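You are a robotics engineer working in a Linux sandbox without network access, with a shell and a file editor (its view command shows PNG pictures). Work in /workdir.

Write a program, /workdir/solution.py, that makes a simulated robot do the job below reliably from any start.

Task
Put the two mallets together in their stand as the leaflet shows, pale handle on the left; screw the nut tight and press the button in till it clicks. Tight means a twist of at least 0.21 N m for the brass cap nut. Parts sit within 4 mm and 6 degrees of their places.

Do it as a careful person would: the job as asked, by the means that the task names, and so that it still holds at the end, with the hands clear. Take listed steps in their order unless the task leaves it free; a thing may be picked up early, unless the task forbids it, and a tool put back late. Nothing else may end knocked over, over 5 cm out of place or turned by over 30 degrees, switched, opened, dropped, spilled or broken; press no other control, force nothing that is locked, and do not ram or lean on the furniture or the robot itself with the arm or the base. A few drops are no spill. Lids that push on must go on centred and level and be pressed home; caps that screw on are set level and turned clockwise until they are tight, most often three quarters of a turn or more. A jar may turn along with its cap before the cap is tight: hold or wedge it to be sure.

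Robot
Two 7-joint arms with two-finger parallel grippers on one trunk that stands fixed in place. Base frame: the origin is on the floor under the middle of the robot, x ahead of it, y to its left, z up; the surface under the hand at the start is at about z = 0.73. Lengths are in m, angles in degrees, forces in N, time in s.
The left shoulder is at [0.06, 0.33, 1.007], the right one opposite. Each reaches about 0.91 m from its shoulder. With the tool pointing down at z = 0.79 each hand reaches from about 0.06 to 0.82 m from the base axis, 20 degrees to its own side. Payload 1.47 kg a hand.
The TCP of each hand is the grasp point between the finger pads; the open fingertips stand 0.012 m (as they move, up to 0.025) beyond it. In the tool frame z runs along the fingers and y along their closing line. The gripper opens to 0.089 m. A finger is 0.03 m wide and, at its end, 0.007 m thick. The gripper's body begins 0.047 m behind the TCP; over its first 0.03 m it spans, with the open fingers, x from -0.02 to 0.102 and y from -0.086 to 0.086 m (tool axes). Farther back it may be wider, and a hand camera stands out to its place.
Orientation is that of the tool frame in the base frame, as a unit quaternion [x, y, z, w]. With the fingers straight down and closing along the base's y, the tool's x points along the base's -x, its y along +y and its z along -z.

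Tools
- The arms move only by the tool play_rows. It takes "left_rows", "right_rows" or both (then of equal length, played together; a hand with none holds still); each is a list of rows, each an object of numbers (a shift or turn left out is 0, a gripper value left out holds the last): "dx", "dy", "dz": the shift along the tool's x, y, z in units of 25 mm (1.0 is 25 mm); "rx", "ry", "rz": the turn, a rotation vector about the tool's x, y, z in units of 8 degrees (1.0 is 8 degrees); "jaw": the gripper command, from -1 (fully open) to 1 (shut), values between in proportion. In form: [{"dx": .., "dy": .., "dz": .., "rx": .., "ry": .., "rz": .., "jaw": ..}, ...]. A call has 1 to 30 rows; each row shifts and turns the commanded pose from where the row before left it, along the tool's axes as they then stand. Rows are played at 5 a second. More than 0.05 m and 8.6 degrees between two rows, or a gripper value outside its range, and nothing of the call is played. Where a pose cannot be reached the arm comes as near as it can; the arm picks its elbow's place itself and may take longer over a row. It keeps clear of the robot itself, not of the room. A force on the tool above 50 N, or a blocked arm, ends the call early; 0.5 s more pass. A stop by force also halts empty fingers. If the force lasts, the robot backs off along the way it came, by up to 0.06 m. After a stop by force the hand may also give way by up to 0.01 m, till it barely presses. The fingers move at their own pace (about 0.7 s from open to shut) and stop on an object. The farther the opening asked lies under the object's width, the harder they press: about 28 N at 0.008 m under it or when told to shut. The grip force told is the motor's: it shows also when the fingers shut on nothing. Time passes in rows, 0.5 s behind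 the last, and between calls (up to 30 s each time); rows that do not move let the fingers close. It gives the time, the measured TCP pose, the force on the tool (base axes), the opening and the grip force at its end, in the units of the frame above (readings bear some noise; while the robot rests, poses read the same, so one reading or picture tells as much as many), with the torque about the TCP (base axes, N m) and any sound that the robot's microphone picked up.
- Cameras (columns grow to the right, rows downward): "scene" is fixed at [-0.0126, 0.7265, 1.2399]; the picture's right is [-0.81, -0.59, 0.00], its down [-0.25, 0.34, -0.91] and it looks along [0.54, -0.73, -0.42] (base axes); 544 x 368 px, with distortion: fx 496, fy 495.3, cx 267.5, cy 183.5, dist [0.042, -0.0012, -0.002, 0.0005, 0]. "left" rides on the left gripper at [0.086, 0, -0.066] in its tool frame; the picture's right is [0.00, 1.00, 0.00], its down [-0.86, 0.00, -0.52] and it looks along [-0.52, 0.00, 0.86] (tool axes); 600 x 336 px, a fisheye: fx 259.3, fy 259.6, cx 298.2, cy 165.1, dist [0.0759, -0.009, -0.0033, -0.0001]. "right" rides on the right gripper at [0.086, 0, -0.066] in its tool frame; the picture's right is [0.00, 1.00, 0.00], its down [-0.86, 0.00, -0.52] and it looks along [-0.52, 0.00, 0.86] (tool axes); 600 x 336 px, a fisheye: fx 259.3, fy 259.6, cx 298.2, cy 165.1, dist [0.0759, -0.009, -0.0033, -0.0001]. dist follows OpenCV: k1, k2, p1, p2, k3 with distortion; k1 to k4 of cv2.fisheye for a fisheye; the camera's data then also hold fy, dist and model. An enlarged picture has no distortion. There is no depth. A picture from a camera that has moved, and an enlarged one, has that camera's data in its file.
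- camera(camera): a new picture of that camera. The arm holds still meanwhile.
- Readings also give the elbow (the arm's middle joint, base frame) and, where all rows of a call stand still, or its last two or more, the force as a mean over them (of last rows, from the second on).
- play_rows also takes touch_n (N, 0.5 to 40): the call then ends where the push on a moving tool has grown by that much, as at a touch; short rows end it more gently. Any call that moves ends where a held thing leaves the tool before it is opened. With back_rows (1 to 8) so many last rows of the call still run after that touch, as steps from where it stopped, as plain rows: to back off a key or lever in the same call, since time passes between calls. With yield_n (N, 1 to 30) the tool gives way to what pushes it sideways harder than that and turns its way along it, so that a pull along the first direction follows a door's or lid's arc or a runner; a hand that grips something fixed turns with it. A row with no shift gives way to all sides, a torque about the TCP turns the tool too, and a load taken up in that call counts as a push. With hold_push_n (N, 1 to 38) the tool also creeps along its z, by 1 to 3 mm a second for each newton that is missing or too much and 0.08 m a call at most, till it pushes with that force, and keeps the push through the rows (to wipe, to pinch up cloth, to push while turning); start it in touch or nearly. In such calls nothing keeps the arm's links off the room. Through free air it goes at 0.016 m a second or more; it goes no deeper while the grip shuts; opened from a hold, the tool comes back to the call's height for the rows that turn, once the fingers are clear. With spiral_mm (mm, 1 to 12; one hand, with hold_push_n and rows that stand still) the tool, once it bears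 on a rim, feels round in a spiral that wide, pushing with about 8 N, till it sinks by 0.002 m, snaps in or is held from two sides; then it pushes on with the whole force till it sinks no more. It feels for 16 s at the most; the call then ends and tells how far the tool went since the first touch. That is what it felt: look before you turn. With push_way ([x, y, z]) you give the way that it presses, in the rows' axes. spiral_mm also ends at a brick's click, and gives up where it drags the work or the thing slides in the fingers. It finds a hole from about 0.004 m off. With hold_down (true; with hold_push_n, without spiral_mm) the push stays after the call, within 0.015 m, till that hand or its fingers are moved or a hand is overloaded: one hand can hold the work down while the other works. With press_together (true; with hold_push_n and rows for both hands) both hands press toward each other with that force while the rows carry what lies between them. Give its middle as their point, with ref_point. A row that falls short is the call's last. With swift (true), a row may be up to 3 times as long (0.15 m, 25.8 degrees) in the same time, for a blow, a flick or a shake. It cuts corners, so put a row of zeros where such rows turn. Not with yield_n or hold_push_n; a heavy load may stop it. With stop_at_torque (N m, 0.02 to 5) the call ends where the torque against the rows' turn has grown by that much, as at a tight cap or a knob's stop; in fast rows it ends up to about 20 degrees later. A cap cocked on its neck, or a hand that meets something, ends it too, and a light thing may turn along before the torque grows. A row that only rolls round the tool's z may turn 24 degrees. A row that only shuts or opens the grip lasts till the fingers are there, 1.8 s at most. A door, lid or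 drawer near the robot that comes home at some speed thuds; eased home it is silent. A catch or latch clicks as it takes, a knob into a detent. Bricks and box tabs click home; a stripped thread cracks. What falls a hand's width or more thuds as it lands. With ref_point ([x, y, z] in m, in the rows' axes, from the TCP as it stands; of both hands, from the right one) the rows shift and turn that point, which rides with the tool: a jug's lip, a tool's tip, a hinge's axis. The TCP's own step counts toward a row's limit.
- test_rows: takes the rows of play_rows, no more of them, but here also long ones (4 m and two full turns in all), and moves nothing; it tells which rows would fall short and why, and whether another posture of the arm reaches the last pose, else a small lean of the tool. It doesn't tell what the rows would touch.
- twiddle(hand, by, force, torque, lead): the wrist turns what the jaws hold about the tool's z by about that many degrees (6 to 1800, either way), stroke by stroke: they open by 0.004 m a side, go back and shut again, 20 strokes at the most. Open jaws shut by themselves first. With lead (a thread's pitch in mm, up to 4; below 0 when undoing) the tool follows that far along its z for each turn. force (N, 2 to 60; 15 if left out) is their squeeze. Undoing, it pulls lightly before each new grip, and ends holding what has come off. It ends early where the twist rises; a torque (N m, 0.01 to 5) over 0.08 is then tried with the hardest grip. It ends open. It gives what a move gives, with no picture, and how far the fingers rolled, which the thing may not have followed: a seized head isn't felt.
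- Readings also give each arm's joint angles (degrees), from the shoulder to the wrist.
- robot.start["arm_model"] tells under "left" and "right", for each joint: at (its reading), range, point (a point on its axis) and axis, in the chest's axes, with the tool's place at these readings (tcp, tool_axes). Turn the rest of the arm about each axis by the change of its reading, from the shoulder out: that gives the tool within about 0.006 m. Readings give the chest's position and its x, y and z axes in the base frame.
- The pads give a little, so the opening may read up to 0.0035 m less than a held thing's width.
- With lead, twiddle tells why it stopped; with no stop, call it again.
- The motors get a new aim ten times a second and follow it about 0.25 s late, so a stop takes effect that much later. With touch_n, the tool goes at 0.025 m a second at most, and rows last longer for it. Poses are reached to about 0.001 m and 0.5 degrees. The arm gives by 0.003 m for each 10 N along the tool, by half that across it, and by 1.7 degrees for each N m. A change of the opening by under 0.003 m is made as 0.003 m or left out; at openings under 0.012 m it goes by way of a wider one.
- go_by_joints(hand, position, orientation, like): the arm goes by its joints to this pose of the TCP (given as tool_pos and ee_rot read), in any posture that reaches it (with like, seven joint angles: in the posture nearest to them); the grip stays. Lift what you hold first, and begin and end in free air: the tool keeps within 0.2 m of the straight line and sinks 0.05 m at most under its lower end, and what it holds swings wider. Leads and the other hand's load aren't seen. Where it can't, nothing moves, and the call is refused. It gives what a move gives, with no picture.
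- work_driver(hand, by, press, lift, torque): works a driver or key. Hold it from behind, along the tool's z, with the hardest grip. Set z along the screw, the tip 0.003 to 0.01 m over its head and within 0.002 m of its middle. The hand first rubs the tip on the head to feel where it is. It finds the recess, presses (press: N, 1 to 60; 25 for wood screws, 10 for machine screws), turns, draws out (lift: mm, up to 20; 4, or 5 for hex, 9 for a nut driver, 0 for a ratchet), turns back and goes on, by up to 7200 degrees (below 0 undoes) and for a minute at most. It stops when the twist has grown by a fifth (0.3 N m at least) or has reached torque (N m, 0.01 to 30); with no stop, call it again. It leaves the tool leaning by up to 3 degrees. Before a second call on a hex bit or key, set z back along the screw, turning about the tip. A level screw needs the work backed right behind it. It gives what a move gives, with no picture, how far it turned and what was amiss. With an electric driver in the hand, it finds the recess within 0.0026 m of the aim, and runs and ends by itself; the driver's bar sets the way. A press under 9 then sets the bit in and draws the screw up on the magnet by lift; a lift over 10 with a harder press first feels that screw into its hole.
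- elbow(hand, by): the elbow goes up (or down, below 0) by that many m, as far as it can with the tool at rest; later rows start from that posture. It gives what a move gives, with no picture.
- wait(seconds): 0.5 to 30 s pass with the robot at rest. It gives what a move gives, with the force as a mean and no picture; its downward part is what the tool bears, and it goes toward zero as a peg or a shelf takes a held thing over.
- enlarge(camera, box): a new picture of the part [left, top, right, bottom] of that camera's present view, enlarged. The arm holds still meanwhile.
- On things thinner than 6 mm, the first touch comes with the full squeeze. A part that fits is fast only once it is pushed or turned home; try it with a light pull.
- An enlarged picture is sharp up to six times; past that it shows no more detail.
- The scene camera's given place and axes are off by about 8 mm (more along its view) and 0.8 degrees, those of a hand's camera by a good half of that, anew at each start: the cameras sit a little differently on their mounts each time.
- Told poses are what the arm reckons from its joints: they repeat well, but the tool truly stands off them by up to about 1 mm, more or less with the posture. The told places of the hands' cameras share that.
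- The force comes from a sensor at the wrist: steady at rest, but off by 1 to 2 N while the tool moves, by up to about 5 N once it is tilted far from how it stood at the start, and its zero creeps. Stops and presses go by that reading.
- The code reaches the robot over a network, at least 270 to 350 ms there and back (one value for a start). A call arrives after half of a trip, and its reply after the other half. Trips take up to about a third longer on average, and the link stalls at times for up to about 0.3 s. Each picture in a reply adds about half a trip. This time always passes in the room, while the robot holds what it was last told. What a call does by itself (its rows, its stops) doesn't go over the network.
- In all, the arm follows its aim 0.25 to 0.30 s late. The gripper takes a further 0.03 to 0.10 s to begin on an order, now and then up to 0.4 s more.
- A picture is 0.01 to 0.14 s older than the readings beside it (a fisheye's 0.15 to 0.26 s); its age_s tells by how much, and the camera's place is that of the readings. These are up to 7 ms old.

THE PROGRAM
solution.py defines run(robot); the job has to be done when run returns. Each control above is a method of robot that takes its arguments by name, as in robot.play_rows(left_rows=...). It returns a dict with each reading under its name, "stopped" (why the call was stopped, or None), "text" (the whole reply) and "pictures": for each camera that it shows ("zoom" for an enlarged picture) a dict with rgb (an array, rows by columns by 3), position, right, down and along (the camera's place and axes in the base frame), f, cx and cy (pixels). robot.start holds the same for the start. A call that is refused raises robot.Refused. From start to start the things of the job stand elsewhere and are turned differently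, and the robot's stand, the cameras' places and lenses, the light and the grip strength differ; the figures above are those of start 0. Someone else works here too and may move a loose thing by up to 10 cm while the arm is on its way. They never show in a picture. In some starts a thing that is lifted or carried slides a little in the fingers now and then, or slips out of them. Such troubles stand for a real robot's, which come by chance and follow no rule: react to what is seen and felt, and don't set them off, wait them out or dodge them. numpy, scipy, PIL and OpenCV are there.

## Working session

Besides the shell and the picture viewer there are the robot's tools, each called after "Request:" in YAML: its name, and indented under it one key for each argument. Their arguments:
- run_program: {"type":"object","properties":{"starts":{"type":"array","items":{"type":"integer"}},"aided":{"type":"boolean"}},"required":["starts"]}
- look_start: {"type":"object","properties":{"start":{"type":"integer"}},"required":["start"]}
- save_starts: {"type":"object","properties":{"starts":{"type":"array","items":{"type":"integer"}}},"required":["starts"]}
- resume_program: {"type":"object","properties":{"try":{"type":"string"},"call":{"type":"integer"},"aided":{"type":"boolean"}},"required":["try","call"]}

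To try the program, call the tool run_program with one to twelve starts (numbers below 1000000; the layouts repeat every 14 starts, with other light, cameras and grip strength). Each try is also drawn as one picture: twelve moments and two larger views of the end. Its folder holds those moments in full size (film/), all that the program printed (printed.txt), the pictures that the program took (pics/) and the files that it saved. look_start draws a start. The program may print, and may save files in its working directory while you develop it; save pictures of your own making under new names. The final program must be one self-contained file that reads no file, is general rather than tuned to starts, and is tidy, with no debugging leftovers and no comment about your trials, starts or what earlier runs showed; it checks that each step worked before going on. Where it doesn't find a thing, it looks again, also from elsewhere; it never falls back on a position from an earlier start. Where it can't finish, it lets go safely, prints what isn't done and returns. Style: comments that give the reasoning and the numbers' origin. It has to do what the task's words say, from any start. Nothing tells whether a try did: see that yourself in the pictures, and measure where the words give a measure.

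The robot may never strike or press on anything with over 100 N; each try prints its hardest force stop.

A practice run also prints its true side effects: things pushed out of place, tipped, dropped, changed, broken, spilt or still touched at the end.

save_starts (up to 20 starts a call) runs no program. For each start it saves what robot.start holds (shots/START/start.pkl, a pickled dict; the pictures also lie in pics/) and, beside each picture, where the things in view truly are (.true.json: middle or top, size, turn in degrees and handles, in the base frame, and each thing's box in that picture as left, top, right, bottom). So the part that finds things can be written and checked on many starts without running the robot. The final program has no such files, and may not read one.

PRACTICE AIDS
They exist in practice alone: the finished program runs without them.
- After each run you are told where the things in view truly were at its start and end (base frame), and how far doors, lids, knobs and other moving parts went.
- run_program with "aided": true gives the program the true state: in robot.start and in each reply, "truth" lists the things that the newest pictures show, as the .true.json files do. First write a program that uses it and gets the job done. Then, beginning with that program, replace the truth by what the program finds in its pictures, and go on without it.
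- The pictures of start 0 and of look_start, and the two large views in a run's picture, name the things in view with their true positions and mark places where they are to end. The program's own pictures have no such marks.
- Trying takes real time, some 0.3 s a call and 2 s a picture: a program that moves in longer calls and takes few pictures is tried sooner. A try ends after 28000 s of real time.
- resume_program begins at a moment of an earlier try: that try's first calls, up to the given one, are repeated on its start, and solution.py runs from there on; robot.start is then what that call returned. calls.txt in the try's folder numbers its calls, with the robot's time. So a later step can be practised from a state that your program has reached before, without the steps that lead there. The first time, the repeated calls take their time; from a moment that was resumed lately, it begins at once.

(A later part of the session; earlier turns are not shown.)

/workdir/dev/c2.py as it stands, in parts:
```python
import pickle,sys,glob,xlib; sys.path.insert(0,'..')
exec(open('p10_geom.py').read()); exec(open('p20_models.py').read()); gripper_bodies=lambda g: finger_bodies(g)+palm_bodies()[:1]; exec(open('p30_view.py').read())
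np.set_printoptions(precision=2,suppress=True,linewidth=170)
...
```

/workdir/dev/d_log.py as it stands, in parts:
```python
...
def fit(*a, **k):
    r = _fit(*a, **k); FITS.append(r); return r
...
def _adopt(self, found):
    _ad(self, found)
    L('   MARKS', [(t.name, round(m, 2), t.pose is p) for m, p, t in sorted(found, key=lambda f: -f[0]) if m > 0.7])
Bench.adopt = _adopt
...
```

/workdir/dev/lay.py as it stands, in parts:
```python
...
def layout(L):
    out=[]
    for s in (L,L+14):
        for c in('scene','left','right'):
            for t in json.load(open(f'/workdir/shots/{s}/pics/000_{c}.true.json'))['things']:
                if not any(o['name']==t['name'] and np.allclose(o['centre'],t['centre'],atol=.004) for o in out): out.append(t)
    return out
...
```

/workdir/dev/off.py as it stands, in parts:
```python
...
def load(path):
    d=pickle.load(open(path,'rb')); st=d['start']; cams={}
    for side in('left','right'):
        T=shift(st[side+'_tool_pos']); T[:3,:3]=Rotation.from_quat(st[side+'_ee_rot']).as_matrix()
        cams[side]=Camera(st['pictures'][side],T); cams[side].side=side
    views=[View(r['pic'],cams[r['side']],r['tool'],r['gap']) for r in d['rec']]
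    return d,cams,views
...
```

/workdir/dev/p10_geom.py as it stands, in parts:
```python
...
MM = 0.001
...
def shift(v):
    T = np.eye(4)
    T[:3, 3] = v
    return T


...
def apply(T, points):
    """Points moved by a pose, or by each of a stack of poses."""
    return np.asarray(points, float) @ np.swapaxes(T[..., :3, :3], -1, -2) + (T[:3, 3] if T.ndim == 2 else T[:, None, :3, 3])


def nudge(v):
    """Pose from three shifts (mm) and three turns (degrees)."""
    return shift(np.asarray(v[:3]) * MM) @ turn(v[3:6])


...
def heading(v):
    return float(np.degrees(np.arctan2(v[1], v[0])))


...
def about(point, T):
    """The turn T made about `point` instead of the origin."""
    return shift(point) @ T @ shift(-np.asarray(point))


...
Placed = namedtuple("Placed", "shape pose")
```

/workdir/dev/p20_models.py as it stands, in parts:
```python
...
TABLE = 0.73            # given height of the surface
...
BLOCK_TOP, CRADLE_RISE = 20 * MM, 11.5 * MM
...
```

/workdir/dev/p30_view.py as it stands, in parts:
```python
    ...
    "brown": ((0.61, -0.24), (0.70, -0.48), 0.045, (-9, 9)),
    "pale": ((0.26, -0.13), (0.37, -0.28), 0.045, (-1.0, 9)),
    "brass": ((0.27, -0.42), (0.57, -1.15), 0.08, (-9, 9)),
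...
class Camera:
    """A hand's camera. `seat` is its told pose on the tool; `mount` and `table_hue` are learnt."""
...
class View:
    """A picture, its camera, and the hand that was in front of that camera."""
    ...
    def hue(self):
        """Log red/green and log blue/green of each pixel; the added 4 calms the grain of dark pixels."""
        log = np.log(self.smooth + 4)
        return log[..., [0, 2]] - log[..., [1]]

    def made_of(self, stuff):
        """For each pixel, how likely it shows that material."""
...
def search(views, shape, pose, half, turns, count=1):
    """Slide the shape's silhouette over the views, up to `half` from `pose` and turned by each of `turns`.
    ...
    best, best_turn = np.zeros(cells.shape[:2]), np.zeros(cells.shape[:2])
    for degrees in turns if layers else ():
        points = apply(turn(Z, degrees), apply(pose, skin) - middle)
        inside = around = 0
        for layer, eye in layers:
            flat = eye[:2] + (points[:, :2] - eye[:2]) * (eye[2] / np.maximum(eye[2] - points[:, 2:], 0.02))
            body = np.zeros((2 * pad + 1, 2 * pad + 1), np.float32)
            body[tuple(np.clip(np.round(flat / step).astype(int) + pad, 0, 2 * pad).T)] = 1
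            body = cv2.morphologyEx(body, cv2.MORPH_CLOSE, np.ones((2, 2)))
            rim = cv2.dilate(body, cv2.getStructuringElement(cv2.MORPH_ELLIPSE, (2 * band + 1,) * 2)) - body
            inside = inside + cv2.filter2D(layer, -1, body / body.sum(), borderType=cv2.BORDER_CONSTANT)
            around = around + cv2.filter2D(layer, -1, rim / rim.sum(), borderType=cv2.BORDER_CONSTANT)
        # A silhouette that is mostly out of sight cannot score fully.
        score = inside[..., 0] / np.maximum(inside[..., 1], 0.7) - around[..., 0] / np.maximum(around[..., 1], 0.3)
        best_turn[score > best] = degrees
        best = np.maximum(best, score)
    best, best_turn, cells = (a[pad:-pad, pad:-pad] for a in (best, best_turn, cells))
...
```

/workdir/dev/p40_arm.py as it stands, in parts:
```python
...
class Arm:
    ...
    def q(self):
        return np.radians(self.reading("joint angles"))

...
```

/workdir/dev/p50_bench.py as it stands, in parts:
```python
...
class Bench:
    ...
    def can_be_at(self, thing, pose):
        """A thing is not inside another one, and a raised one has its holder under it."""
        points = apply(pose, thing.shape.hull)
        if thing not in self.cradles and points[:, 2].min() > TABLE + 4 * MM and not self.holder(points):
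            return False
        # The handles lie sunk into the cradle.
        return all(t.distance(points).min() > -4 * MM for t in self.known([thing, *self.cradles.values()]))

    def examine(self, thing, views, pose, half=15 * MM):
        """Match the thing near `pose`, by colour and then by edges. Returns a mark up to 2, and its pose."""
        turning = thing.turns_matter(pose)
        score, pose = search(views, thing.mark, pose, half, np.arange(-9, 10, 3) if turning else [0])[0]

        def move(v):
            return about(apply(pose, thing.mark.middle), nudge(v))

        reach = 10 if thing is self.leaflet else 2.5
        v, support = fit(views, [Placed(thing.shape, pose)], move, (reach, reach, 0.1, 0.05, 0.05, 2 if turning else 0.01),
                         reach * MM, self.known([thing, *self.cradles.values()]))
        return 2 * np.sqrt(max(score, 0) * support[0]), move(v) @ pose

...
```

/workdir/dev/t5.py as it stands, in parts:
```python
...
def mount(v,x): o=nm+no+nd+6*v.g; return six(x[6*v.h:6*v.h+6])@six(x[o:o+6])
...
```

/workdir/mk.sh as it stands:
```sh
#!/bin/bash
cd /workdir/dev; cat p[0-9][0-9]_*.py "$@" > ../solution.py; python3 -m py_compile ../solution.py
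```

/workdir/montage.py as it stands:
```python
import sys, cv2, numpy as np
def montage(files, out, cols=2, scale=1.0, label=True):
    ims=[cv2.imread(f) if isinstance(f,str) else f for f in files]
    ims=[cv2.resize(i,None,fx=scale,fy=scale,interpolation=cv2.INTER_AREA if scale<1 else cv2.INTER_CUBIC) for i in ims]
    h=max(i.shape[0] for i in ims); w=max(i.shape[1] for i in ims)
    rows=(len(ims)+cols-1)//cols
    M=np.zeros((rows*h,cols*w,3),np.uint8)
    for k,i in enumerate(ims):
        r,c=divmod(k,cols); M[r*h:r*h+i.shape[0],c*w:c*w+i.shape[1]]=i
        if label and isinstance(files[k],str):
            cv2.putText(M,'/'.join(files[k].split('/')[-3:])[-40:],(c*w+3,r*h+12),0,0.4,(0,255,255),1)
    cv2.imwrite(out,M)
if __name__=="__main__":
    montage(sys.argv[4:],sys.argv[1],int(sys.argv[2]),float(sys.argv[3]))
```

```bash
cd /workdir/runs/017_start0; cut -c1-260 log.txt | grep -v "^  File\|^    " | head -120; ls
```

```text
[0 0s cpu1] > survey
[1 3s cpu1]    go_by_joints right {} [ 0.3874 -0.2796  1.0823] F [-0.3, 0.3, 0.4] M [-0.07, -0.01, -0.02] gap 0.0888 0.2   
[2 6s cpu1]    go_by_joints right {} [ 0.3599 -0.3602  1.06  ] F [-0.1, 0.0, 0.7] M [-0.01, 0.02, 0.0] gap 0.0888 0.0   
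[3 10s cpu1]    go_by_joints left {} [0.583  0.1339 1.0591] F [0.2, -0.5, 0.0] M [0.04, 0.01, 0.04] gap 0.0888 0.0   
[4 10s cpu1]    enlarge left {'box': [132, 0, 468, 336]}
[4 10s cpu2]    MARKS [('stand', np.float64(1.41), True), ('stand', np.float64(1.39), False), ('stand', np.float64(1.04), False)]
[4 10s cpu3]    MARKS [('leaflet', np.float64(1.15), True), ('leaflet', np.float64(0.95), False)]
[5 13s cpu3]    go_by_joints left {} [0.5881 0.0876 1.0843] F [-0.2, -0.1, 0.1] M [-0.01, -0.01, 0.01] gap 0.0888 0.1   
[6 13s cpu3]    enlarge left {'box': [132, 0, 468, 336]}
[7 15s cpu3]    go_by_joints left {} [0.6712 0.1753 0.9903] F [-0.1, 0.0, 0.4] M [0.0, 0.02, 0.0] gap 0.0888 0.1   
[8 17s cpu3]    go_by_joints left {} [0.5666 0.1665 0.8883] F [0.2, -0.5, -0.6] M [-0.01, -0.01, 0.02] gap 0.0888 0.0   
[9 17s cpu3]    enlarge left {'box': [154, 58, 400, 304]}
[10 21s cpu4]    go_by_joints left {} [0.71   0.2953 0.9619] F [0.2, -0.2, 0.1] M [0.03, 0.03, 0.03] gap 0.0888 0.1   
[11 24s cpu4]    go_by_joints left {} [0.6139 0.1194 0.9214] F [-0.2, 0.0, -0.1] M [-0.01, -0.02, 0.02] gap 0.0888 0.1   
[12 24s cpu4]    enlarge left {'box': [178, 44, 425, 290]}
[13 27s cpu4]    go_by_joints left {} [0.5574 0.0115 0.9038] F [0.2, 0.0, 0.3] M [-0.02, 0.02, 0.01] gap 0.0888 0.1   
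[14 27s cpu4]    enlarge left {'box': [152, 42, 402, 292]}
[15 31s cpu5]    go_by_joints left {} [0.5023 0.2342 1.0542] F [0.2, 0.0, 0.1] M [-0.01, 0.04, 0.0] gap 0.0888 0.0   
[16 34s cpu5]    go_by_joints left {} [0.3596 0.3606 1.0596] F [0.2, -0.1, -0.3] M [0.0, 0.02, 0.0] gap 0.0888 0.0   
[17 37s cpu5]    go_by_joints right {} [0.5926 0.0477 1.0832] F [0.6, -0.9, 0.9] M [0.05, 0.14, 0.08] gap 0.0888 0.1   
[18 37s cpu5]    enlarge right {'box': [132, 0, 468, 336]}
[19 40s cpu6]    go_by_joints right {} [ 0.6923 -0.0207  1.0028] F [0.2, -0.5, 1.6] M [-0.04, 0.21, 0.05] gap 0.0888 0.1   
[20 42s cpu6]    go_by_joints right {} [ 0.5851 -0.0326  0.888 ] F [1.1, -1.1, 0.8] M [0.0, 0.18, 0.16] gap 0.0888 0.1   
[21 42s cpu6]    enlarge right {'box': [201, 65, 438, 302]}
[22 47s cpu7]    go_by_joints right {} [ 0.6978 -0.1466  0.9688] F [0.5, -0.2, 1.3] M [-0.01, 0.17, 0.02] gap 0.0888 0.0   
[23 50s cpu7]    go_by_joints right {} [0.6233 0.0222 0.9209] F [0.4, -0.5, -0.2] M [0.08, 0.08, 0.01] gap 0.0888 0.1   
[24 50s cpu7]    enlarge right {'box': [174, 48, 411, 285]}
[25 53s cpu7]    go_by_joints right {} [0.5499 0.1079 0.9064] F [-0.5, 0.7, 0.7] M [-0.07, -0.06, 0.02] gap 0.0888 0.0   
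[26 53s cpu7]    enlarge right {'box': [185, 38, 440, 294]}
[26 53s cpu8]     stand (array([0.6242, 0.0695, 0.755 ]), 0, 0, '')
[26 53s cpu8]     leaflet (array([ 0.7739, -0.0215,  0.8566]), -6, 0, '')
[26 53s cpu8]     fittings block False
[26 53s cpu8]     cradle False
[26 53s cpu8]     cradle False
[26 53s cpu8]     pale handle False
[26 53s cpu8]     brown handle False
[26 53s cpu8]     first ferrule False
[26 53s cpu8]     second ferrule False
[26 53s cpu8]     dark head False
[26 53s cpu8]     cap nut False
[26 53s cpu8]     cross head False
[26 53s cpu8]     button False
[26 53s cpu8] > take_stock
[27 58s cpu8]    go_by_joints right {} [ 0.6028 -0.1554  1.0353] F [0.3, 0.0, 0.4] M [-0.01, 0.06, 0.0] gap 0.0888 0.0   
[28 61s cpu8]    go_by_joints right {} [ 0.4849 -0.3764  1.0591] F [0.0, 0.1, 1.5] M [-0.04, 0.13, -0.01] gap 0.0888 0.1   
[29 61s cpu8]    enlarge right {'box': [132, 0, 468, 336]}
[30 64s cpu8]    go_by_joints right {} [ 0.4701 -0.1     1.059 ] F [0.5, -0.5, 0.6] M [0.02, 0.13, 0.05] gap 0.0888 0.1   
[31 64s cpu8]    enlarge right {'box': [132, 0, 468, 336]}
[32 67s cpu9]    go_by_joints right {} [ 0.646  -0.143   1.0088] F [0.2, -0.6, 1.3] M [0.03, 0.13, 0.06] gap 0.0888 0.1   
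[33 67s cpu9]    enlarge right {'box': [132, 0, 468, 336]}
[34 70s cpu9]    go_by_joints right {} [ 0.3595 -0.36    1.06  ] F [0.2, 0.0, 0.9] M [-0.01, 0.09, 0.01] gap 0.0888 0.0   
[35 73s cpu9]    go_by_joints left {} [0.6266 0.1329 1.0593] F [-0.1, -0.2, 0.2] M [0.02, 0.0, 0.01] gap 0.0888 0.1   
[36 73s cpu9]    enlarge left {'box': [132, 0, 468, 336]}
[37 76s cpu9]    go_by_joints left {} [0.4848 0.348  1.0597] F [0.0, -0.3, 0.2] M [0.02, 0.02, 0.01] gap 0.0888 0.1   
[38 76s cpu9]    enlarge left {'box': [132, 0, 468, 336]}
[38 76s cpu11]    MARKS [('fittings block', np.float64(1.34), True), ('fittings block', np.float64(1.0), False)]
[38 76s cpu27]    MARKS [('cap nut', np.float64(1.44), True), ('first ferrule', np.float64(1.43), True), ('second ferrule', np.float64(1.43), True), ('first ferrule', np.float64(1.42), False), ('second ferrule', np.float64(1.42), False), ('button', np.float64(
[38 76s cpu28]     stand (array([0.6242, 0.0695, 0.755 ]), 0, 0, '')
[38 76s cpu28]     leaflet (array([ 0.7739, -0.0215,  0.8566]), -6, 0, '')
[38 76s cpu28]     fittings block (array([ 0.5267, -0.2353,  0.7399]), 95, 0, ' truth-err [-0.3 -0.3 -0.1] tilt 0')
[38 76s cpu28]     cradle (array([0.511 , 0.3082, 0.7415]), 155, 90, '')
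[38 76s cpu28]     cradle False
[38 76s cpu28]     pale handle (array([0.5464, 0.2917, 0.7574]), 155, 90, ' truth-err [-1.6 -3.3 -0.6] tilt 90')
[38 76s cpu28]     brown handle (array([0.5616, 0.3675, 0.746 ]), 153, 90, ' truth-err [ -0.4   1.5 -12. ] tilt 90')
[38 76s cpu28]     first ferrule (array([ 0.5197, -0.1636,  0.757 ]), 0, 0, ' truth-err [-0.3 -0.6 -0. ] tilt 0')
[38 76s cpu28]     second ferrule (array([ 0.5197, -0.1636,  0.757 ]), 0, 0, ' truth-err [-0.3 -0.6 -0. ] tilt 0')
[38 76s cpu28]     dark head (array([ 0.5081, -0.0111,  0.7673]), 0, 0, ' truth-err [-0.9 -0.1  0.3] tilt 0')
[38 76s cpu28]     cap nut (array([ 0.5291, -0.2602,  0.7585]), 0, 0, ' truth-err [ 0.1 -0.2  0.5] tilt 0')
[38 76s cpu28]     cross head (array([ 0.6907, -0.3463,  0.753 ]), 7, 0, ' truth-err [-0.3  0.7  0. ] tilt 0')
[38 76s cpu28]     button (array([ 0.4506, -0.2144,  0.7425]), 0, 0, ' truth-err [-1.4 -1.4  0.5] tilt 0')
[38 76s cpu28] > fetch dark head functools.partial(<bound method Job.as_b
[38 76s cpu30] < fetch plan(0.26 left tilt 0 at [ 0.  -0.  54.1])
[38 76s cpu30] > fetch cross head functools.partial(<bound method Job.as_b
[38 76s cpu31] < fetch plan(2.19 right tilt 15 at [-6.  -0.  28.8])
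[38 76s cpu31] > fetch button functools.partial(<bound method Job.as_b
[38 76s cpu32] < fetch plan(1.70 right tilt 0 at [ 0.  -0.  34.7])
[38 76s cpu32] > do pale handle
[38 76s cpu32] > fetch pale handle
[38 76s cpu33] < fetch plan(1.66 left tilt 0 at [-148.    -0.    17.4])
[38 76s cpu33] > take pale handle plan(1.66 left tilt 0 at [-148.    -0.    17.4])
[39 103s cpu33]    play_rows left {'left_rows': 1} [0.4848 0.348  1.0597] F [0.0, -0.2, 0.1] M [0.01, 0.0, 0.02] gap 0.036 0.0   
[40 105s cpu33]    go_by_joints left {} [0.6093 0.2723 1.0051] F [0.0, -0.1, 0.1] M [0.01, -0.01, 0.0] gap 0.036 0.1   
[41 106s cpu33]    go_by_joints left {} [0.5818 0.2756 0.834 ] F [0.0, 0.4, -0.1] M [-0.06, 0.01, 0.0] gap 0.036 0.0   
[42 106s cpu33]    enlarge left {'box': [131, 0, 467, 311]}
[42 106s cpu33]    EXAMINE pale handle 0.74 moved [-1.8 -4.6  0. ]  truth-err [-3.4 -7.9 -0.6] tilt 90
[42 106s cpu33] < SETBACK take the pale handle is not where it was seen
[42 106s cpu33] < SETBACK do the pale handle is not where it was seen
[42 106s cpu33] Traceback (most recent call last):
<run_path>.Setback: the pale handle is not where it was seen

[42 106s cpu33] end
calls.txt
film
film.png
log.txt
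ov0042.png
pics
printed.txt
rec.pkl
solution.py
```

```bash
cd /workdir/runs/017_start0; grep "MARKS" log.txt | tail -1 | sed 's/np.float64//g'; ls pics; python3 /workdir/montage.py /tmp/m.png 2 1 ov0042.png pics/$(ls pics | grep zoom.png | tail -2 | head -1)
```

```text
[38 76s cpu27]    MARKS [('cap nut', (1.44), True), ('first ferrule', (1.43), True), ('second ferrule', (1.43), True), ('first ferrule', (1.42), False), ('second ferrule', (1.42), False), ('button', (1.4), True), ('cross head', (1.34), True), ('brown handle', (1.23), True), ('dark head', (1.23), True), ('cap nut', (1.09), False), ('pale handle', (1.08), True), ('cap nut', (1.05), False), ('pale handle', (1.0), False), ('brown handle', (0.99), False), ('brown handle', (0.94), False), ('pale handle', (0.89), False), ('pale handle', (0.87), False), ('first ferrule', (0.86), False), ('second ferrule', (0.86), False), ('pale handle', (0.86), False), ('brown handle', (0.84), False), ('pale handle', (0.82), False), ('pale handle', (0.81), False), ('pale handle', (0.81), False), ('pale handle', (0.81), False), ('brown handle', (0.78), False), ('brown handle', (0.78), False), ('brown handle', (0.76), False), ('pale handle', (0.74), False), ('brown handle', (0.73), False), ('brown handle', (0.72), False), ('brown handle', (0.71), False), ('button', (0.71), False)]
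000_left.json
000_left.png
000_right.json
000_right.png
000_scene.json
000_scene.png
005_zoom.json
005_zoom.png
008_zoom.json
008_zoom.png
011_zoom.json
011_zoom.png
016_zoom.json
016_zoom.png
018_zoom.json
018_zoom.png
024_zoom.json
024_zoom.png
028_zoom.json
028_zoom.png
032_zoom.json
032_zoom.png
034_zoom.json
034_zoom.png
038_zoom.json
038_zoom.png
041_zoom.json
041_zoom.png
043_zoom.json
043_zoom.png
047_zoom.json
047_zoom.png
050_zoom.json
050_zoom.png
055_zoom.json
055_zoom.png
```

View /tmp/m.png

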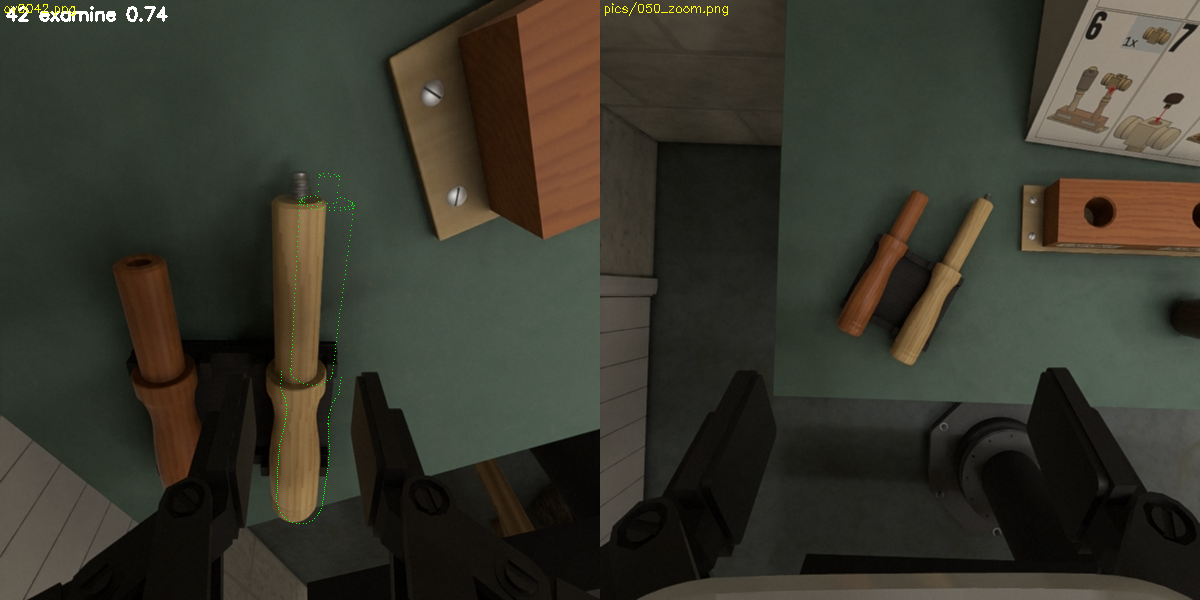

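```bash
cd /workdir/dev; cat >> off.py <<'EOF'
def replay(run):
    """views of a logged run, with the mounts and hues that were in force"""
    d=pickle.load(open(glob.glob(f'/workdir/runs/{run}*/rec.pkl')[0],'rb')); st=d['start']; views=[]
    for r in d['rec']:
        side=r['side']; T=shift(st[side+'_tool_pos']); T[:3,:3]=Rotation.from_quat(st[side+'_ee_rot']).as_matrix()
        c=Camera(st['pictures'][side],T); c.side=side; c.mount=r['mount']; c.table_hue=r['hue'] if r['hue'] is not None else next(q['hue'] for q in d['rec'] if q['side']==side and q['hue'] is not None)
        v=View(r['pic'],c,r['tool'],r['gap']); v.rec=r; v.call=r['call']; views.append(v)
    return views
def bench_at(view):
    b=Bench()
    for t in b.things:
        if t.name!='cradle': t.pose=view.rec['poses'][t.name]
    return b
def stuffmap(v):
    cols=dict(table=(60,110,60),card=(200,200,200),black=(30,30,30),dark=(120,0,120),brown=(0,60,200),pale=(150,255,255),brass=(255,160,0))
    return np.clip(sum(v.made_of(k)[...,None]*np.array(c) for k,c in cols.items()),0,255).astype(np.uint8)
EOF
cat > t20.py <<'EOF'
from off import *
V=replay('017'); v=V[-1]; b=bench_at(v)
print([ (x.call,x.camera.side) for x in V], v.camera.table_hue, v.camera.mount[:3,3])
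p=b.pale
s,pose=search([v],p.shape,p.pose,8*MM,np.arange(-9,10,3))[0]; print(s,apply(pose,p.shape.middle),heading(pose[:3,0]), p.middle)
h=v.hue()-v.camera.table_hue
for (x,y) in ((300,260),(300,470),(290,300),(150,310),(450,350),(100,100)): print((x,y),h[y-5:y+5,x-5:x+5].mean((0,1)))
montage([stuffmap(v),stuffmap(V[-2])],'/tmp/m.png',2)
EOF
python3 t20.py
```

```text
[(4, 'left'), (6, 'left'), (9, 'left'), (12, 'left'), (14, 'left'), (18, 'right'), (21, 'right'), (24, 'right'), (26, 'right'), (29, 'right'), (31, 'right'), (33, 'right'), (36, 'left'), (38, 'left'), (42, 'left')] [-0.1528 -0.1713] [-0.0009 -0.0026 -0.0094]
0.678026556968689 [0.5434 0.2887 0.7574] 151.98165583778743 [0.5464 0.2917 0.7574]
(300, 260) [ 0.3843 -0.2466]
(300, 470) [ 0.3998 -0.2877]
(290, 300) [ 0.4066 -0.3097]
(150, 310) [ 0.6883 -0.4118]
(450, 350) [0.0011 0.012 ]
(100, 100) [-0.002  -0.0149]
```

View /tmp/m.png

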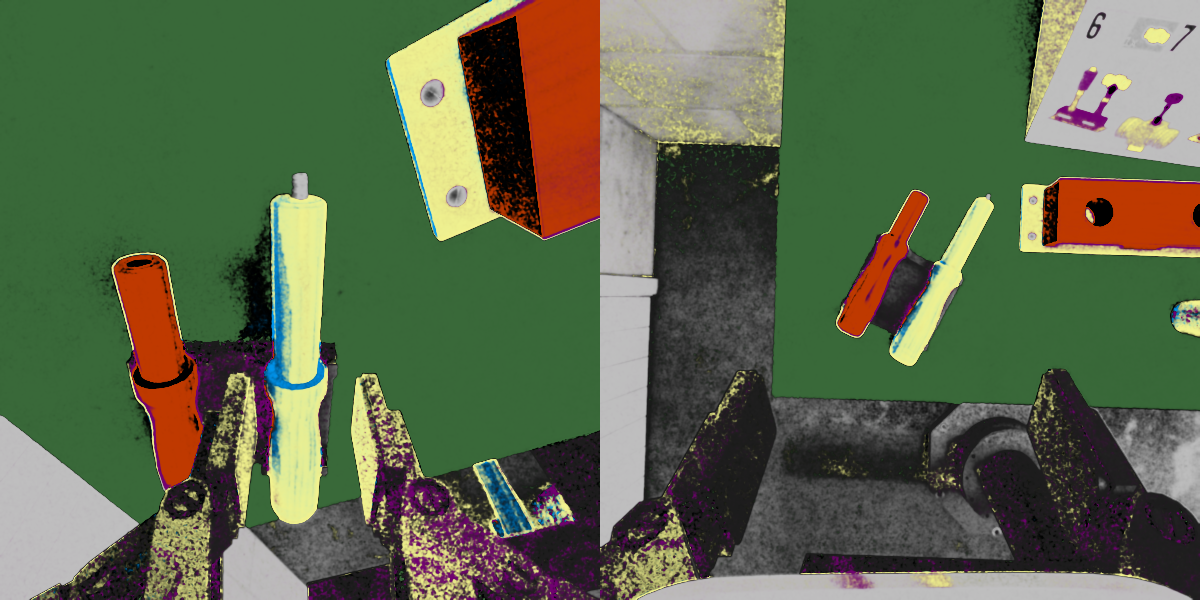

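```bash
cd /workdir/dev; cat > t20.py <<'EOF'
from off import *
V=replay('017'); b=bench_at(V[-1])
v=V[-1]; h=v.hue()-v.camera.table_hue
for (x,y) in ((278,260),(281,300),(284,300),(275,420),(300,385)): print((x,y),h[y-3:y+3,x-1:x+1].mean((0,1)))
truth={'pale':np.array([0.548,0.295,0.758]),'brown':np.array([0.562,0.366,0.758])}
for name in truth:
  p=getattr(b,name)
  for views in ([V[-1]],V[-6:-1]):
    for floor in (0,CRADLE_RISE):
      P=p.pose.copy(); P[2,3]=TABLE+floor+16*MM
      s,pose=search(views,p.shape,P,15*MM,np.arange(-9,10,3))[0]
      def move(v): return about(apply(pose,p.shape.middle),nudge(v))
      out=[]
      for reach in (2.5,4,6,8):
        t=time.time(); vv,sup=fit(views,[Placed(p.shape,pose)],move,(reach,reach,.1,.05,.05,2),reach*MM,[])
        out.append((reach,round(sup[0],2),np.round((apply(move(vv)@pose,p.shape.middle)-truth[name])[:2]*1000,1)))
      print(name,len(views),floor,round(s,2),np.round((apply(pose,p.shape.middle)-truth[name])[:2]*1000,1),*out)
EOF
python3 t20.py | sed 's/np.float64//g; s/array//g'
```

```text
(278, 260) [ 0.4296 -0.3811]
(281, 300) [ 0.4368 -0.3826]
(284, 300) [ 0.4228 -0.3541]
(275, 420) [ 0.502  -0.3518]
(300, 385) [ 0.4564 -0.4482]
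pale 1 0 0.61 [-7.6 -3.3] (2.5, (0.2), ([-6.7, -5.1])) (4, (0.33), ([-3.7, -0.3])) (6, (0.36), ([-4.7,  1.7])) (8, (0.34), ([-3.7,  1. ]))
pale 1 0.0115 0.67 [-4.6 -6.3] (2.5, (0.2), ([-3.6, -7.8])) (4, (0.21), ([-1.8, -5.8])) (6, (0.76), ([ 0.9, -1.3])) (8, (0.77), ([ 0.8, -1.3]))
pale 5 0 0.59 [-4.6 -0.3] (2.5, (0.43), ([-2.4, -0.3])) (4, (0.42), ([-2. , -0.5])) (6, (0.43), ([-1.9, -0.5])) (8, (0.39), ([-0.9,  2.2]))
pale 5 0.0115 0.71 [-4.6 -3.3] (2.5, (0.42), ([-1.4, -2.7])) (4, (0.42), ([-1. , -2.2])) (6, (0.65), ([ 0.5, -0. ])) (8, (0.65), ([ 0.5, -0. ]))
brown 1 0 0.63 [-0.4  1.5] (2.5, (0.37), ([0.9, 4.5])) (4, (0.4), ([-0.5,  6. ])) (6, (0.42), ([-0.5,  6.2])) (8, (0.41), ([-0.5,  6. ]))
brown 1 0.0115 0.57 [ 2.6 -4.5] (2.5, (0.25), ([ 2. , -3.2])) (4, (0.76), ([ 1. , -1.1])) (6, (0.76), ([ 1. , -1.1])) (8, (0.77), ([ 1. , -1.1]))
brown 5 0 0.67 [-0.4 -1.5] (2.5, (0.56), ([-0.4,  1.5])) (4, (0.56), ([-0.4,  1.5])) (6, (0.56), ([-0.3,  1.5])) (8, (0.56), ([-0.4,  1.5]))
brown 5 0.0115 0.71 [-0.4 -4.5] (2.5, (0.33), ([-1.1, -4. ])) (4, (0.65), ([0.9, 0.1])) (6, (0.65), ([0.9, 0.1])) (8, (0.65), ([0.9, 0.1]))
```

```bash
cd /workdir/dev; python3 - <<'EOF'
s=open('p30_view.py').read()
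s=s.replace("cv2.MORPH_CLOSE, np.ones((2, 2)))","cv2.MORPH_CLOSE, np.ones((3, 3)))")
s=s.replace('"pale": ((0.26, -0.13), (0.37, -0.28), 0.045','"pale": ((0.26, -0.13), (0.42, -0.34), 0.045')
open('p30_view.py','w').write(s)
s=open('p50_bench.py').read()
s=s.replace("reach = 10 if thing is self.leaflet else 2.5","reach = 2 + thing.shape.radius / MM / 30")
s=s.replace("""        points = apply(pose, thing.shape.hull)
        if thing not in self.cradles and""","""        points = apply(pose, np.vstack([thing.shape.hull, thing.shape.middle]))
        if thing not in self.cradles and""")
open('p50_bench.py','w').write(s)
EOF
python3 t20.py | sed 's/np.float64//g; s/array//g' | tail -8; cat t12.py
```

```text
pale 1 0 0.67 [-13.6   5.7] (2.5, (0.41), ([-13.9,   4.7])) (4, (0.41), ([-13.9,   4.8])) (6, (0.39), ([-13.7,   4.8])) (8, (0.39), ([-13.6,   4.8]))
pale 1 0.0115 0.74 [-1.6 -0.3] (2.5, (0.77), ([ 0.7, -1.2])) (4, (0.77), ([ 0.7, -1.2])) (6, (0.77), ([ 0.8, -1.3])) (8, (0.76), ([ 0.8, -1.3]))
pale 5 0 0.64 [-1.6  2.7] (2.5, (0.39), ([-1.2,  2.2])) (4, (0.39), ([-1.1,  2.2])) (6, (0.39), ([-1.1,  2.3])) (8, (0.39), ([-1.1,  2.4]))
pale 5 0.0115 0.75 [-1.6 -0.3] (2.5, (0.65), ([ 0.5, -0. ])) (4, (0.65), ([ 0.6, -0. ])) (6, (0.65), ([ 0.5, -0. ])) (8, (0.65), ([ 0.5, -0. ]))
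brown 1 0 0.63 [2.6 4.5] (2.5, (0.37), ([0.9, 4.6])) (4, (0.42), ([-0.6,  6.3])) (6, (0.42), ([-0.6,  6.2])) (8, (0.41), ([-0.5,  6.1]))
brown 1 0.0115 0.57 [ 5.6 -1.5] (2.5, (0.62), ([ 2.7, -2.1])) (4, (0.76), ([ 1. , -1.1])) (6, (0.76), ([ 1. , -1.1])) (8, (0.77), ([ 1. , -1.1]))
brown 5 0 0.67 [2.6 1.5] (2.5, (0.56), ([-0.3,  1.5])) (4, (0.56), ([-0.3,  1.5])) (6, (0.56), ([-0.3,  1.5])) (8, (0.56), ([-0.3,  1.5]))
brown 5 0.0115 0.71 [ 2.6 -1.5] (2.5, (0.65), ([0.9, 0.1])) (4, (0.65), ([0.9, 0.1])) (6, (0.65), ([0.9, 0.1])) (8, (0.65), ([0.9, 0.1]))
from off import *
for L in map(int,sys.argv[1:]):
    d,cams,views,b=cached(L); t0=time.time(); tr=layout(L); over=[views[i] for i in (0,1,5,6)]
    b.find(b.leaflet,over,turns=np.arange(-24,25,4)); b.find(b.block,over); line=[f'L{L}']
    F=[]; ad=b.adopt
    def adopt(found): F.extend(found); ad(found)
    b.adopt=adopt; b.find_parts(b.parts,over,False); b.map_clutter(over)
    for t in b.parts:
        c=[np.array(x['centre']) for x in tr if (NAMES.get(x['name']) and getattr(b,NAMES[x['name']]) is t) or (x['name']=='brass ferrule' and t in b.ferrules)]
        err=lambda T:min(norm(apply(T,t.shape.middle)-k) for k in c)*1000
        m=max([f[0] for f in F if f[2] is t and f[1] is t.pose],default=0); w=max([f[0] for f in F if f[2] is t and err(f[1])>25],default=0)
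        line.append(f'{t.name.split()[0][:5]} {m:.2f}({w:.2f})/{err(t.pose) if t.pose is not None else -1:.1f}')
    print(' '.join(line),f'{time.time()-t0:.0f}s',flush=True)
    h=(b.clutter<0).sum(2)[10:-10,10:-10]; im=np.dstack([b.bare*70,b.bare*70+0*h,np.where(h>0,np.clip(100+h*10,0,255),0)]).astype(np.uint8)[::-1,::-1]
    cv2.imwrite(f'/tmp/cl{L}.png',cv2.resize(im,None,fx=2.5,fy=2.5,interpolation=cv2.INTER_NEAREST))
    if len(sys.argv)==2: montage([draw(v,b.things) for v in over],'/workdir/m.png',2)
```

```bash
cd /workdir/dev; sed -i "s/(t.name, round(m, 2), t.pose is p)/(t.name, float(round(m, 2)), t.pose is p)/" d_log.py; /workdir/mk.sh d_log.py; cat > /workdir/lg.sh <<'EOF'
#!/bin/bash
# lg.sh run : the log without single calls
d=$(ls -d /workdir/runs/${1:-}* | tail -1); grep -v "\]    \(go_by_joints\|enlarge\|play_rows\|wait\|MARKS\)" $d/log.txt | grep -v "False$" | sed 's/np.float64//g; s/array//g; s/ cpu[0-9]*//; s/functools.*//; s/  */ /g' | cut -c1-${2:-200}
EOF
chmod +x /workdir/lg.sh
```

```text
(no output)
```

Request:
run_program:
  starts: [0]
  aided: true

```text
start 0: the program ran to its end; ended at 240 s after 118 calls; force stops 0; side effects: none; picture: runs/018_start0/film.png
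truly, at the start (base frame, m): pale studded handle middle [0.548, 0.295, 0.758], turned -116.0 degrees; brass ferrule middle [0.52, -0.163, 0.757], turned -85.0 degrees; dark tapered head middle [0.509, -0.011, 0.767], turned -11.0 degrees; brown bored handle middle [0.562, 0.366, 0.758], turned -116.0 degrees; brass ferrule middle [0.525, -0.213, 0.757], turned -85.0 degrees; pale cross head middle [0.691, -0.347, 0.753], turned -173.0 degrees; brass cap nut middle [0.529, -0.26, 0.758], turned -85.0 degrees; dark wooden button middle [0.452, -0.213, 0.742], turned 68.0 degrees; fittings block middle [0.527, -0.235, 0.74], turned -85.0 degrees; handle cradle middle [0.528, 0.344, 0.741], turned -116.0 degrees; mallet leaflet middle [0.792, -0.021, 0.863], turned -96.0 degrees
truly, at the end (base frame, m): pale studded handle middle [0.625, 0.13, 0.847], turned 165.0 degrees; brass ferrule middle [0.625, 0.13, 0.865], turned -99.0 degrees; dark tapered head middle [0.509, -0.011, 0.767], turned -11.0 degrees; brown bored handle middle [0.625, 0.009, 0.828], turned -45.0 degrees; brass ferrule middle [0.524, -0.213, 0.757], turned -81.0 degrees; pale cross head middle [0.691, -0.347, 0.753], turned -173.0 degrees; brass cap nut middle [0.529, -0.26, 0.758], turned -85.0 degrees; dark wooden button middle [0.452, -0.213, 0.742], turned 68.0 degrees; fittings block middle [0.527, -0.235, 0.74], turned -85.0 degrees; pale segment middle [0.547, -0.519, 0.741], turned -82.0 degrees; mallet leaflet middle [0.792, -0.021, 0.863], turned -96.0 degrees; pale segment middle [0.475, -0.519, 0.741], turned -80.0 degrees; handle cradle middle [0.528, 0.344, 0.741], turned -116.0 degrees; red segment middle [0.547, -0.597, 0.741], turned -115.0 degrees; pale segment middle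 [0.475, -0.597, 0.741], turned -106.0 degrees; clear press plate middle [0.687, -0.6, 0.742], turned -90.0 degrees
~~~~~~~~^^
  File "solution.py", line 1674, in run
    self.do(step)
    ~~~~~~~^^^^^^
  File "solution.py", line 1762, in g
    r = f(self, *a, **k)
  File "solution.py", line 1650, in do
    self.take(part, plan)
    ~~~~~~~~~^^^^^^^^^^^^
  File "solution.py", line 1762, in g
    r = f(self, *a, **k)
  File "solution.py", line 1440, in take
    self.check_hold(arm)
    ~~~~~~~~~~~~~~~^^^^^
  File "solution.py", line 1412, in check_hold
    raise Setback(f"the fingers are {arm.gap / MM:.0f} mm apart on the {arm.load.name}")
<run_path>.Setback: the fingers are 0 mm apart on the second ferrule

calls 118 time 240.2 cpu 50
```

```bash
/workdir/lg.sh 018 | tail -n +17; cd /workdir/runs/018*; tail -16 log.txt | cut -c1-250 | head -0; grep "\]    \(go_by\|play\)" log.txt | tail -32 | sed 's/  */ /g; s/ cpu[0-9]*//' | cut -c1-220
```

```text
[38 73s] button (([ 0.4519, -0.2151, 0.7425]), 0, 0, ' truth-err [-0.1 -2.1 0.5] tilt 0')
[38 73s] > fetch dark head 
[38 73s] < fetch plan(0.26 left tilt 0 at [-0. 0. 54.1])
[38 73s] > fetch cross head 
[38 73s] < fetch plan(2.20 right tilt 15 at [-6. -0. 28.8])
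[38 73s] > fetch button 
[38 73s] < fetch plan(1.70 right tilt 0 at [ 0. -0. 34.7])
[38 73s] > do pale handle
[38 73s] > fetch pale handle
[38 73s] < fetch plan(1.57 left tilt 0 at [-148. -0. 17.4])
[38 73s] > take pale handle plan(1.57 left tilt 0 at [-148. -0. 17.4])
[41 102s] EXAMINE pale handle 1.54 moved [ 1.1 -1.2 -0. ] truth-err [ 0.8 -1. -0.6] tilt 90
[47 113s] > bring left pale handle
[47 113s] > present left seat(pale handle [0.6241 0.1297 0.7376])
[50 120s] > measure_load left
[51 120s] LOAD pale handle [-1.4 0. 1.2 0. -0. 0.6] [0.55] 28 truth-err [ 0.2 -0.4 -0.5] tilt 0
[51 120s] < present [0.6242 0.1297 0.7376]
[51 120s] > lower left [0.6242 0.1297 0.7376] 0.0460
[58 131s] < lower -0.0002
[58 131s] > stop_steadying right
[58 131s] > leave left pale handle 0
[58 131s] > let_go left [0.6299 0.1478 0.9967]
[60 135s] > measure_stack left pale handle
[61 135s] STACK pale handle [ 1.7 -1.2 -0.3 -0.4 -0.3 0. ] [0.55] lean [-0.25 0.4 ] truth-err [ 0.4 -0.8 -0.7] tilt 0
[61 135s] > do brown handle
[61 135s] > fetch brown handle
[61 135s] < fetch plan(1.58 left tilt 0 at [-148. -0. 17.4])
[61 135s] > take brown handle plan(1.58 left tilt 0 at [-148. -0. 17.4])
[65 142s] EXAMINE brown handle 1.53 moved [ 1.1 -0.2 -0.1] truth-err [ 0.8 -0.5 -0.7] tilt 90
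[73 155s] > bring left brown handle
[73 155s] > present left seat(brown handle [0.6242 0.0097 0.7376])
[76 164s] > measure_load left
[77 164s] LOAD brown handle [-2.2 0.2 -0.3 0. 0. 0.4] [0.59] 1 truth-err [-0.1 -1. -1.4] tilt 0
[77 164s] < present [0.6243 0.0098 0.7376]
[77 164s] > lower left [0.6243 0.0098 0.7376] 0.0460
[83 173s] < lower -0.0011
[83 173s] > stop_steadying right
[83 173s] > leave left brown handle 0
[83 173s] > let_go left [ 0.6128 -0.0022 0.9589]
[85 176s] > measure_stack left brown handle
[86 176s] STACK brown handle [ 0.9 -0.4 -0.5 0.3 -0. 0. ] [0.57] lean [ 0.01 -0.31] truth-err [ 0.2 -0. -0.9] tilt 0
[86 176s] > do first ferrule
[86 176s] > fetch first ferrule
[86 176s] < fetch plan(3.78 right tilt 45 at [-16.9 -0. 26.9])
[86 176s] > take first ferrule plan(3.78 right tilt 45 at [-16.9 -0. 26.9])
[92 193s] EXAMINE first ferrule 1.55 moved [-0.6 0.8 0.1] truth-err [-0.3 0.1 0.1] tilt 0
[99 204s] > bring right first ferrule
[99 204s] > present right seat(first ferrule [0.6253 0.1292 0.8573])
[102 211s] > measure_load right
[103 211s] LOAD first ferrule [ 0.7 -0. -0.3 -0.1 0.4 -0.1] [0.89] 1 truth-err [-1.7 0.4 0.4] tilt 1
[103 211s] < present [0.6253 0.1292 0.8573]
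[103 211s] > measure_stack right pale handle
[104 211s] STACK pale handle [-1.9 2.3 0.2 0.3 -0. 0. ] [0.66] lean [-0.29 0.08] truth-err [-1.5 1. -0.5] tilt 0
[104 211s] > lower right [0.6234 0.131 0.8575] 0.0920
[108 222s] < lower 0.0010
[108 222s] > stop_steadying left
[108 222s] > leave right first ferrule 120
[108 222s] > let_go right [0.6202 0.1268 1.0098]
[110 225s] > measure_stack right pale handle
[111 225s] STACK pale handle [ 0.7 -0.2 0.8 0.2 0. 0. ] [0.62 0.78] lean [-0.27 -0.15] truth-err [-0.9 0.4 0.2] tilt 0
[111 225s] > do second ferrule
[111 225s] > fetch second ferrule
[111 225s] < fetch plan(2.24 right tilt 0 at [ 0. -0. 28.])
[111 225s] > take second ferrule plan(2.24 right tilt 0 at [ 0. -0. 28.])
[114 231s] EXAMINE second ferrule 1.43 moved [-1.6 1.8 0.1] truth-err [-1. 1. 0.1] tilt 0
[118 240s] < SETBACK take the fingers are 0 mm apart on the second ferrule
[118 240s] < SETBACK do the fingers are 0 mm apart on the second ferrule
[118 240s] Traceback (most recent call last):
 File "solution.py", line 1799, in run
 _run(Proxy(robot))
 ~~~~^^^^^^^^^^^^^^
 File "solution.py", line 1680, in run
 Job(robot).run()
 ~~~~~~~~~~~~~~^^
 File "solution.py", line 1674, in run
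 self.do(step)
 ~~~~~~~^^^^^^
 File "solution.py", line 1762, in g
 r = f(self, *a, **k)
 File "solution.py", line 1650, in do
 self.take(part, plan)
 ~~~~~~~~~^^^^^^^^^^^^
 File "solution.py", line 1762, in g
 r = f(self, *a, **k)
 File "solution.py", line 1440, in take
 self.check_hold(arm)
 ~~~~~~~~~~~~~~~^^^^^
 File "solution.py", line 1412, in check_hold
 raise Setback(f"the fingers are {arm.gap / MM:.0f} mm apart on the {arm.load.name}")
<run_path>.Setback: the fingers are 0 mm apart on the second ferrule

[118 240s] end
[81 169s] play_rows left {'left_rows': 1} [ 0.6123 -0.0028 0.9335] F [-0.2, 0.4, 0.1] M [-0.11, 0.09, -0.06] gap 0.0216 28.2 
[82 170s] play_rows left {'left_rows': 1} [ 0.6119 -0.0023 0.9336] F [-0.5, 0.2, -0.3] M [-0.06, 0.04, -0.08] gap 0.0216 27.4 
[83 173s] play_rows left {'left_rows': 11, 'touch_n': 4} [ 0.6128 -0.0022 0.8868] F [-0.6, 0.5, 1.1] M [-0.04, 0.06, -0.08] gap 0.0216 27.8 stopped in row 11 (left hand): the force on the tool changed by as much as was a
[84 174s] play_rows left {'left_rows': 1} [ 0.6128 -0.0022 0.8867] F [-0.6, 0.3, 0.5] M [-0.07, 0.05, -0.08] gap 0.0355 0.1 
[85 176s] play_rows left {'left_rows': 4} [ 0.6121 -0.0021 0.9586] F [-0.1, 0.2, -0.3] M [0.01, -0.03, -0.03] gap 0.0355 0.1 
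[87 185s] go_by_joints left {} [0.5086 0.3013 1.0972] F [-0.3, -0.1, 0.3] M [-0.02, -0.04, -0.01] gap 0.0355 0.0 
[88 187s] go_by_joints left {} [0.3602 0.3599 1.0601] F [-0.2, -0.2, 0.1] M [0.04, -0.02, 0.02] gap 0.0355 0.0 
[89 189s] play_rows right {'right_rows': 1} [ 0.3599 -0.3602 1.0604] F [0.3, 0.7, 0.8] M [-0.11, 0.09, -0.04] gap 0.0463 0.2 
[90 191s] go_by_joints right {} [ 0.6262 -0.3619 1.0817] F [0.6, 0.2, 1.8] M [0.02, 0.29, -0.04] gap 0.0463 0.1 
[91 193s] go_by_joints right {} [ 0.5181 -0.1701 0.8408] F [1.2, -0.2, 0.5] M [-0.03, 0.19, 0.12] gap 0.0463 0.0 
[93 195s] play_rows right {'right_rows': 1} [ 0.5184 -0.1703 0.8411] F [0.9, -0.1, 0.4] M [-0.01, 0.15, 0.08] gap 0.0463 0.1 
[94 198s] play_rows right {'right_rows': 4, 'touch_n': 5} [ 0.5174 -0.1695 0.7818] F [1.3, 0.0, 0.7] M [-0.08, 0.21, 0.14] gap 0.0463 0.1 
[95 199s] play_rows right {'right_rows': 1} [ 0.5184 -0.1704 0.7809] F [1.4, -0.1, 0.9] M [-0.08, 0.21, 0.14] gap 0.0463 0.0 
[96 200s] play_rows right {'right_rows': 1} [ 0.518 -0.1689 0.7811] F [1.2, 0.2, 0.4] M [-0.05, 0.17, 0.1] gap 0.0463 0.0 
[97 202s] play_rows right {'right_rows': 1} [ 0.5177 -0.1698 0.7809] F [1.2, -0.6, 0.4] M [0.01, 0.16, 0.14] gap 0.0463 0.0 
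[98 203s] play_rows right {'right_rows': 1} [ 0.5178 -0.1703 0.7808] F [1.1, -0.3, 0.4] M [-0.02, 0.13, 0.1] gap 0.0317 27.9 
[99 204s] play_rows right {'right_rows': 4} [ 0.517 -0.1692 0.8415] F [1.2, -0.4, -0.4] M [0.01, 0.18, 0.13] gap 0.0317 28.3 
[100 207s] go_by_joints right {} [ 0.6992 -0.0948 0.9511] F [1.1, -0.5, 0.9] M [-0.08, 0.28, 0.12] gap 0.0317 28.3 
[101 209s] go_by_joints right {} [ 0.7247 -0.0559 0.9973] F [0.6, -0.2, 1.1] M [-0.07, 0.26, 0.03] gap 0.0317 28.1 
[102 211s] go_by_joints right {} [0.6025 0.0902 0.9988] F [1.3, -0.3, 0.3] M [-0.05, 0.2, 0.12] gap 0.0317 28.3 
[105 214s] play_rows right {'right_rows': 2} [0.6206 0.1256 0.9981] F [1.1, -0.1, 0.2] M [-0.07, 0.19, 0.1] gap 0.0317 28.7 
[106 215s] play_rows right {'right_rows': 1} [0.6193 0.1245 0.9805] F [1.3, -0.2, -0.1] M [-0.01, 0.19, 0.12] gap 0.0317 28.0 
[107 216s] play_rows right {'right_rows': 1} [0.6194 0.125 0.9797] F [1.1, 0.0, 0.0] M [-0.06, 0.18, 0.09] gap 0.0317 28.2 
[108 222s] play_rows right {'right_rows': 20, 'touch_n': 4} [0.6202 0.1268 0.8888] F [0.9, 0.0, 1.4] M [-0.06, 0.18, 0.09] gap 0.0317 27.8 stopped in row 20 (right hand): the force on the tool changed by as much as was a
[109 223s] play_rows right {'right_rows': 1} [0.6202 0.1265 0.8888] F [1.2, 0.0, 0.9] M [-0.09, 0.21, 0.11] gap 0.0456 0.0 
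[110 225s] play_rows right {'right_rows': 7} [0.6201 0.1257 1.009 ] F [1.1, -0.2, 0.2] M [-0.01, 0.17, 0.1] gap 0.0456 0.1 
[112 229s] go_by_joints right {} [ 0.6087 -0.0375 0.9992] F [0.8, 0.4, 1.0] M [-0.12, 0.18, 0.01] gap 0.0456 0.0 
[113 231s] go_by_joints right {} [ 0.5257 -0.2125 0.8382] F [0.0, 1.0, 0.2] M [-0.15, 0.02, 0.01] gap 0.0456 0.0 
[115 234s] play_rows right {'right_rows': 1} [ 0.524 -0.2136 0.8383] F [0.3, 1.2, 0.3] M [-0.19, 0.06, 0.0] gap 0.0456 0.1 
[116 237s] play_rows right {'right_rows': 4, 'touch_n': 5} [ 0.5241 -0.2117 0.7781] F [0.0, 1.0, 0.6] M [-0.15, 0.01, 0.01] gap 0.0456 0.0 
[117 238s] play_rows right {'right_rows': 1} [ 0.524 -0.2118 0.7784] F [0.0, 0.8, 0.6] M [-0.13, 0.0, 0.01] gap 0.0317 27.7 
[118 240s] play_rows right {'right_rows': 3} [ 0.524 -0.2118 0.8381] F [0.2, 0.9, 0.3] M [-0.14, 0.04, 0.01] gap 0.0 20.4 stopped in row 3 (right hand): the held thing left the tool; the commanded pose is now the measure
```

```bash
cd /workdir/dev; python3 - <<'EOF'
from lay import layout
import numpy as np
for L in range(14):
    tr=layout(L); 
    print(L,[ (t['name'][:8],t['centre'][:2]) for t in tr if 'stand' in t['name'] or 'leaflet' in t['name']])
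EOF
ls cache; python3 - <<'EOF'
import pickle,glob
for L in range(14):
    try: m,p=pickle.load(open(f'/workdir/dev/cache/{L}.pkl','rb')); print(L,p[:2,3].round(3), round(((p[0,3]-.06)**2+(p[1,3]+.06-.33)**2)**.5,3))
    except Exception as e: print(L,e)
EOF
cd /workdir/runs/018*; python3 /workdir/montage.py /tmp/m.png 4 0.6 ov0051.png ov0061.png ov0077.png ov0086.png ov0103.png ov0104.png ov0111.png ov0114.png
```

```text
0 [('mallet l', [0.792, -0.021])]
1 []
2 [('mallet l', [0.902, 0.024])]
3 []
4 []
5 []
6 []
7 []
8 []
9 [('mallet l', [0.839, 0.115])]
10 [('mallet l', [0.728, 0.035])]
11 []
12 []
13 [('mallet l', [0.822, 0.118])]
0.pkl
1.pkl
11.pkl
12.pkl
13.pkl
2.pkl
3.pkl
4.pkl
5.pkl
6.pkl
7.pkl
8.pkl
9.pkl
b0.pkl
b1.pkl
b11.pkl
b12.pkl
b13.pkl
b2.pkl
b3.pkl
b4.pkl
b5.pkl
b6.pkl
b7.pkl
b8.pkl
b9.pkl
0 [0.624 0.07 ] 0.599
1 [0.625 0.07 ] 0.599
2 [0.675 0.02 ] 0.664
3 [0.625 0.07 ] 0.599
4 [0.625 0.119] 0.585
5 [0.675 0.019] 0.664
6 [0.676 0.02 ] 0.664
7 [0.625 0.069] 0.6
8 [0.675 0.169] 0.624
9 [0.625 0.02 ] 0.618
10 [Errno 2] No such file or directory: '/workdir/dev/cache/10.pkl'
11 [0.675 0.17 ] 0.623
12 [0.725 0.169] 0.673
13 [0.576 0.119] 0.538
```

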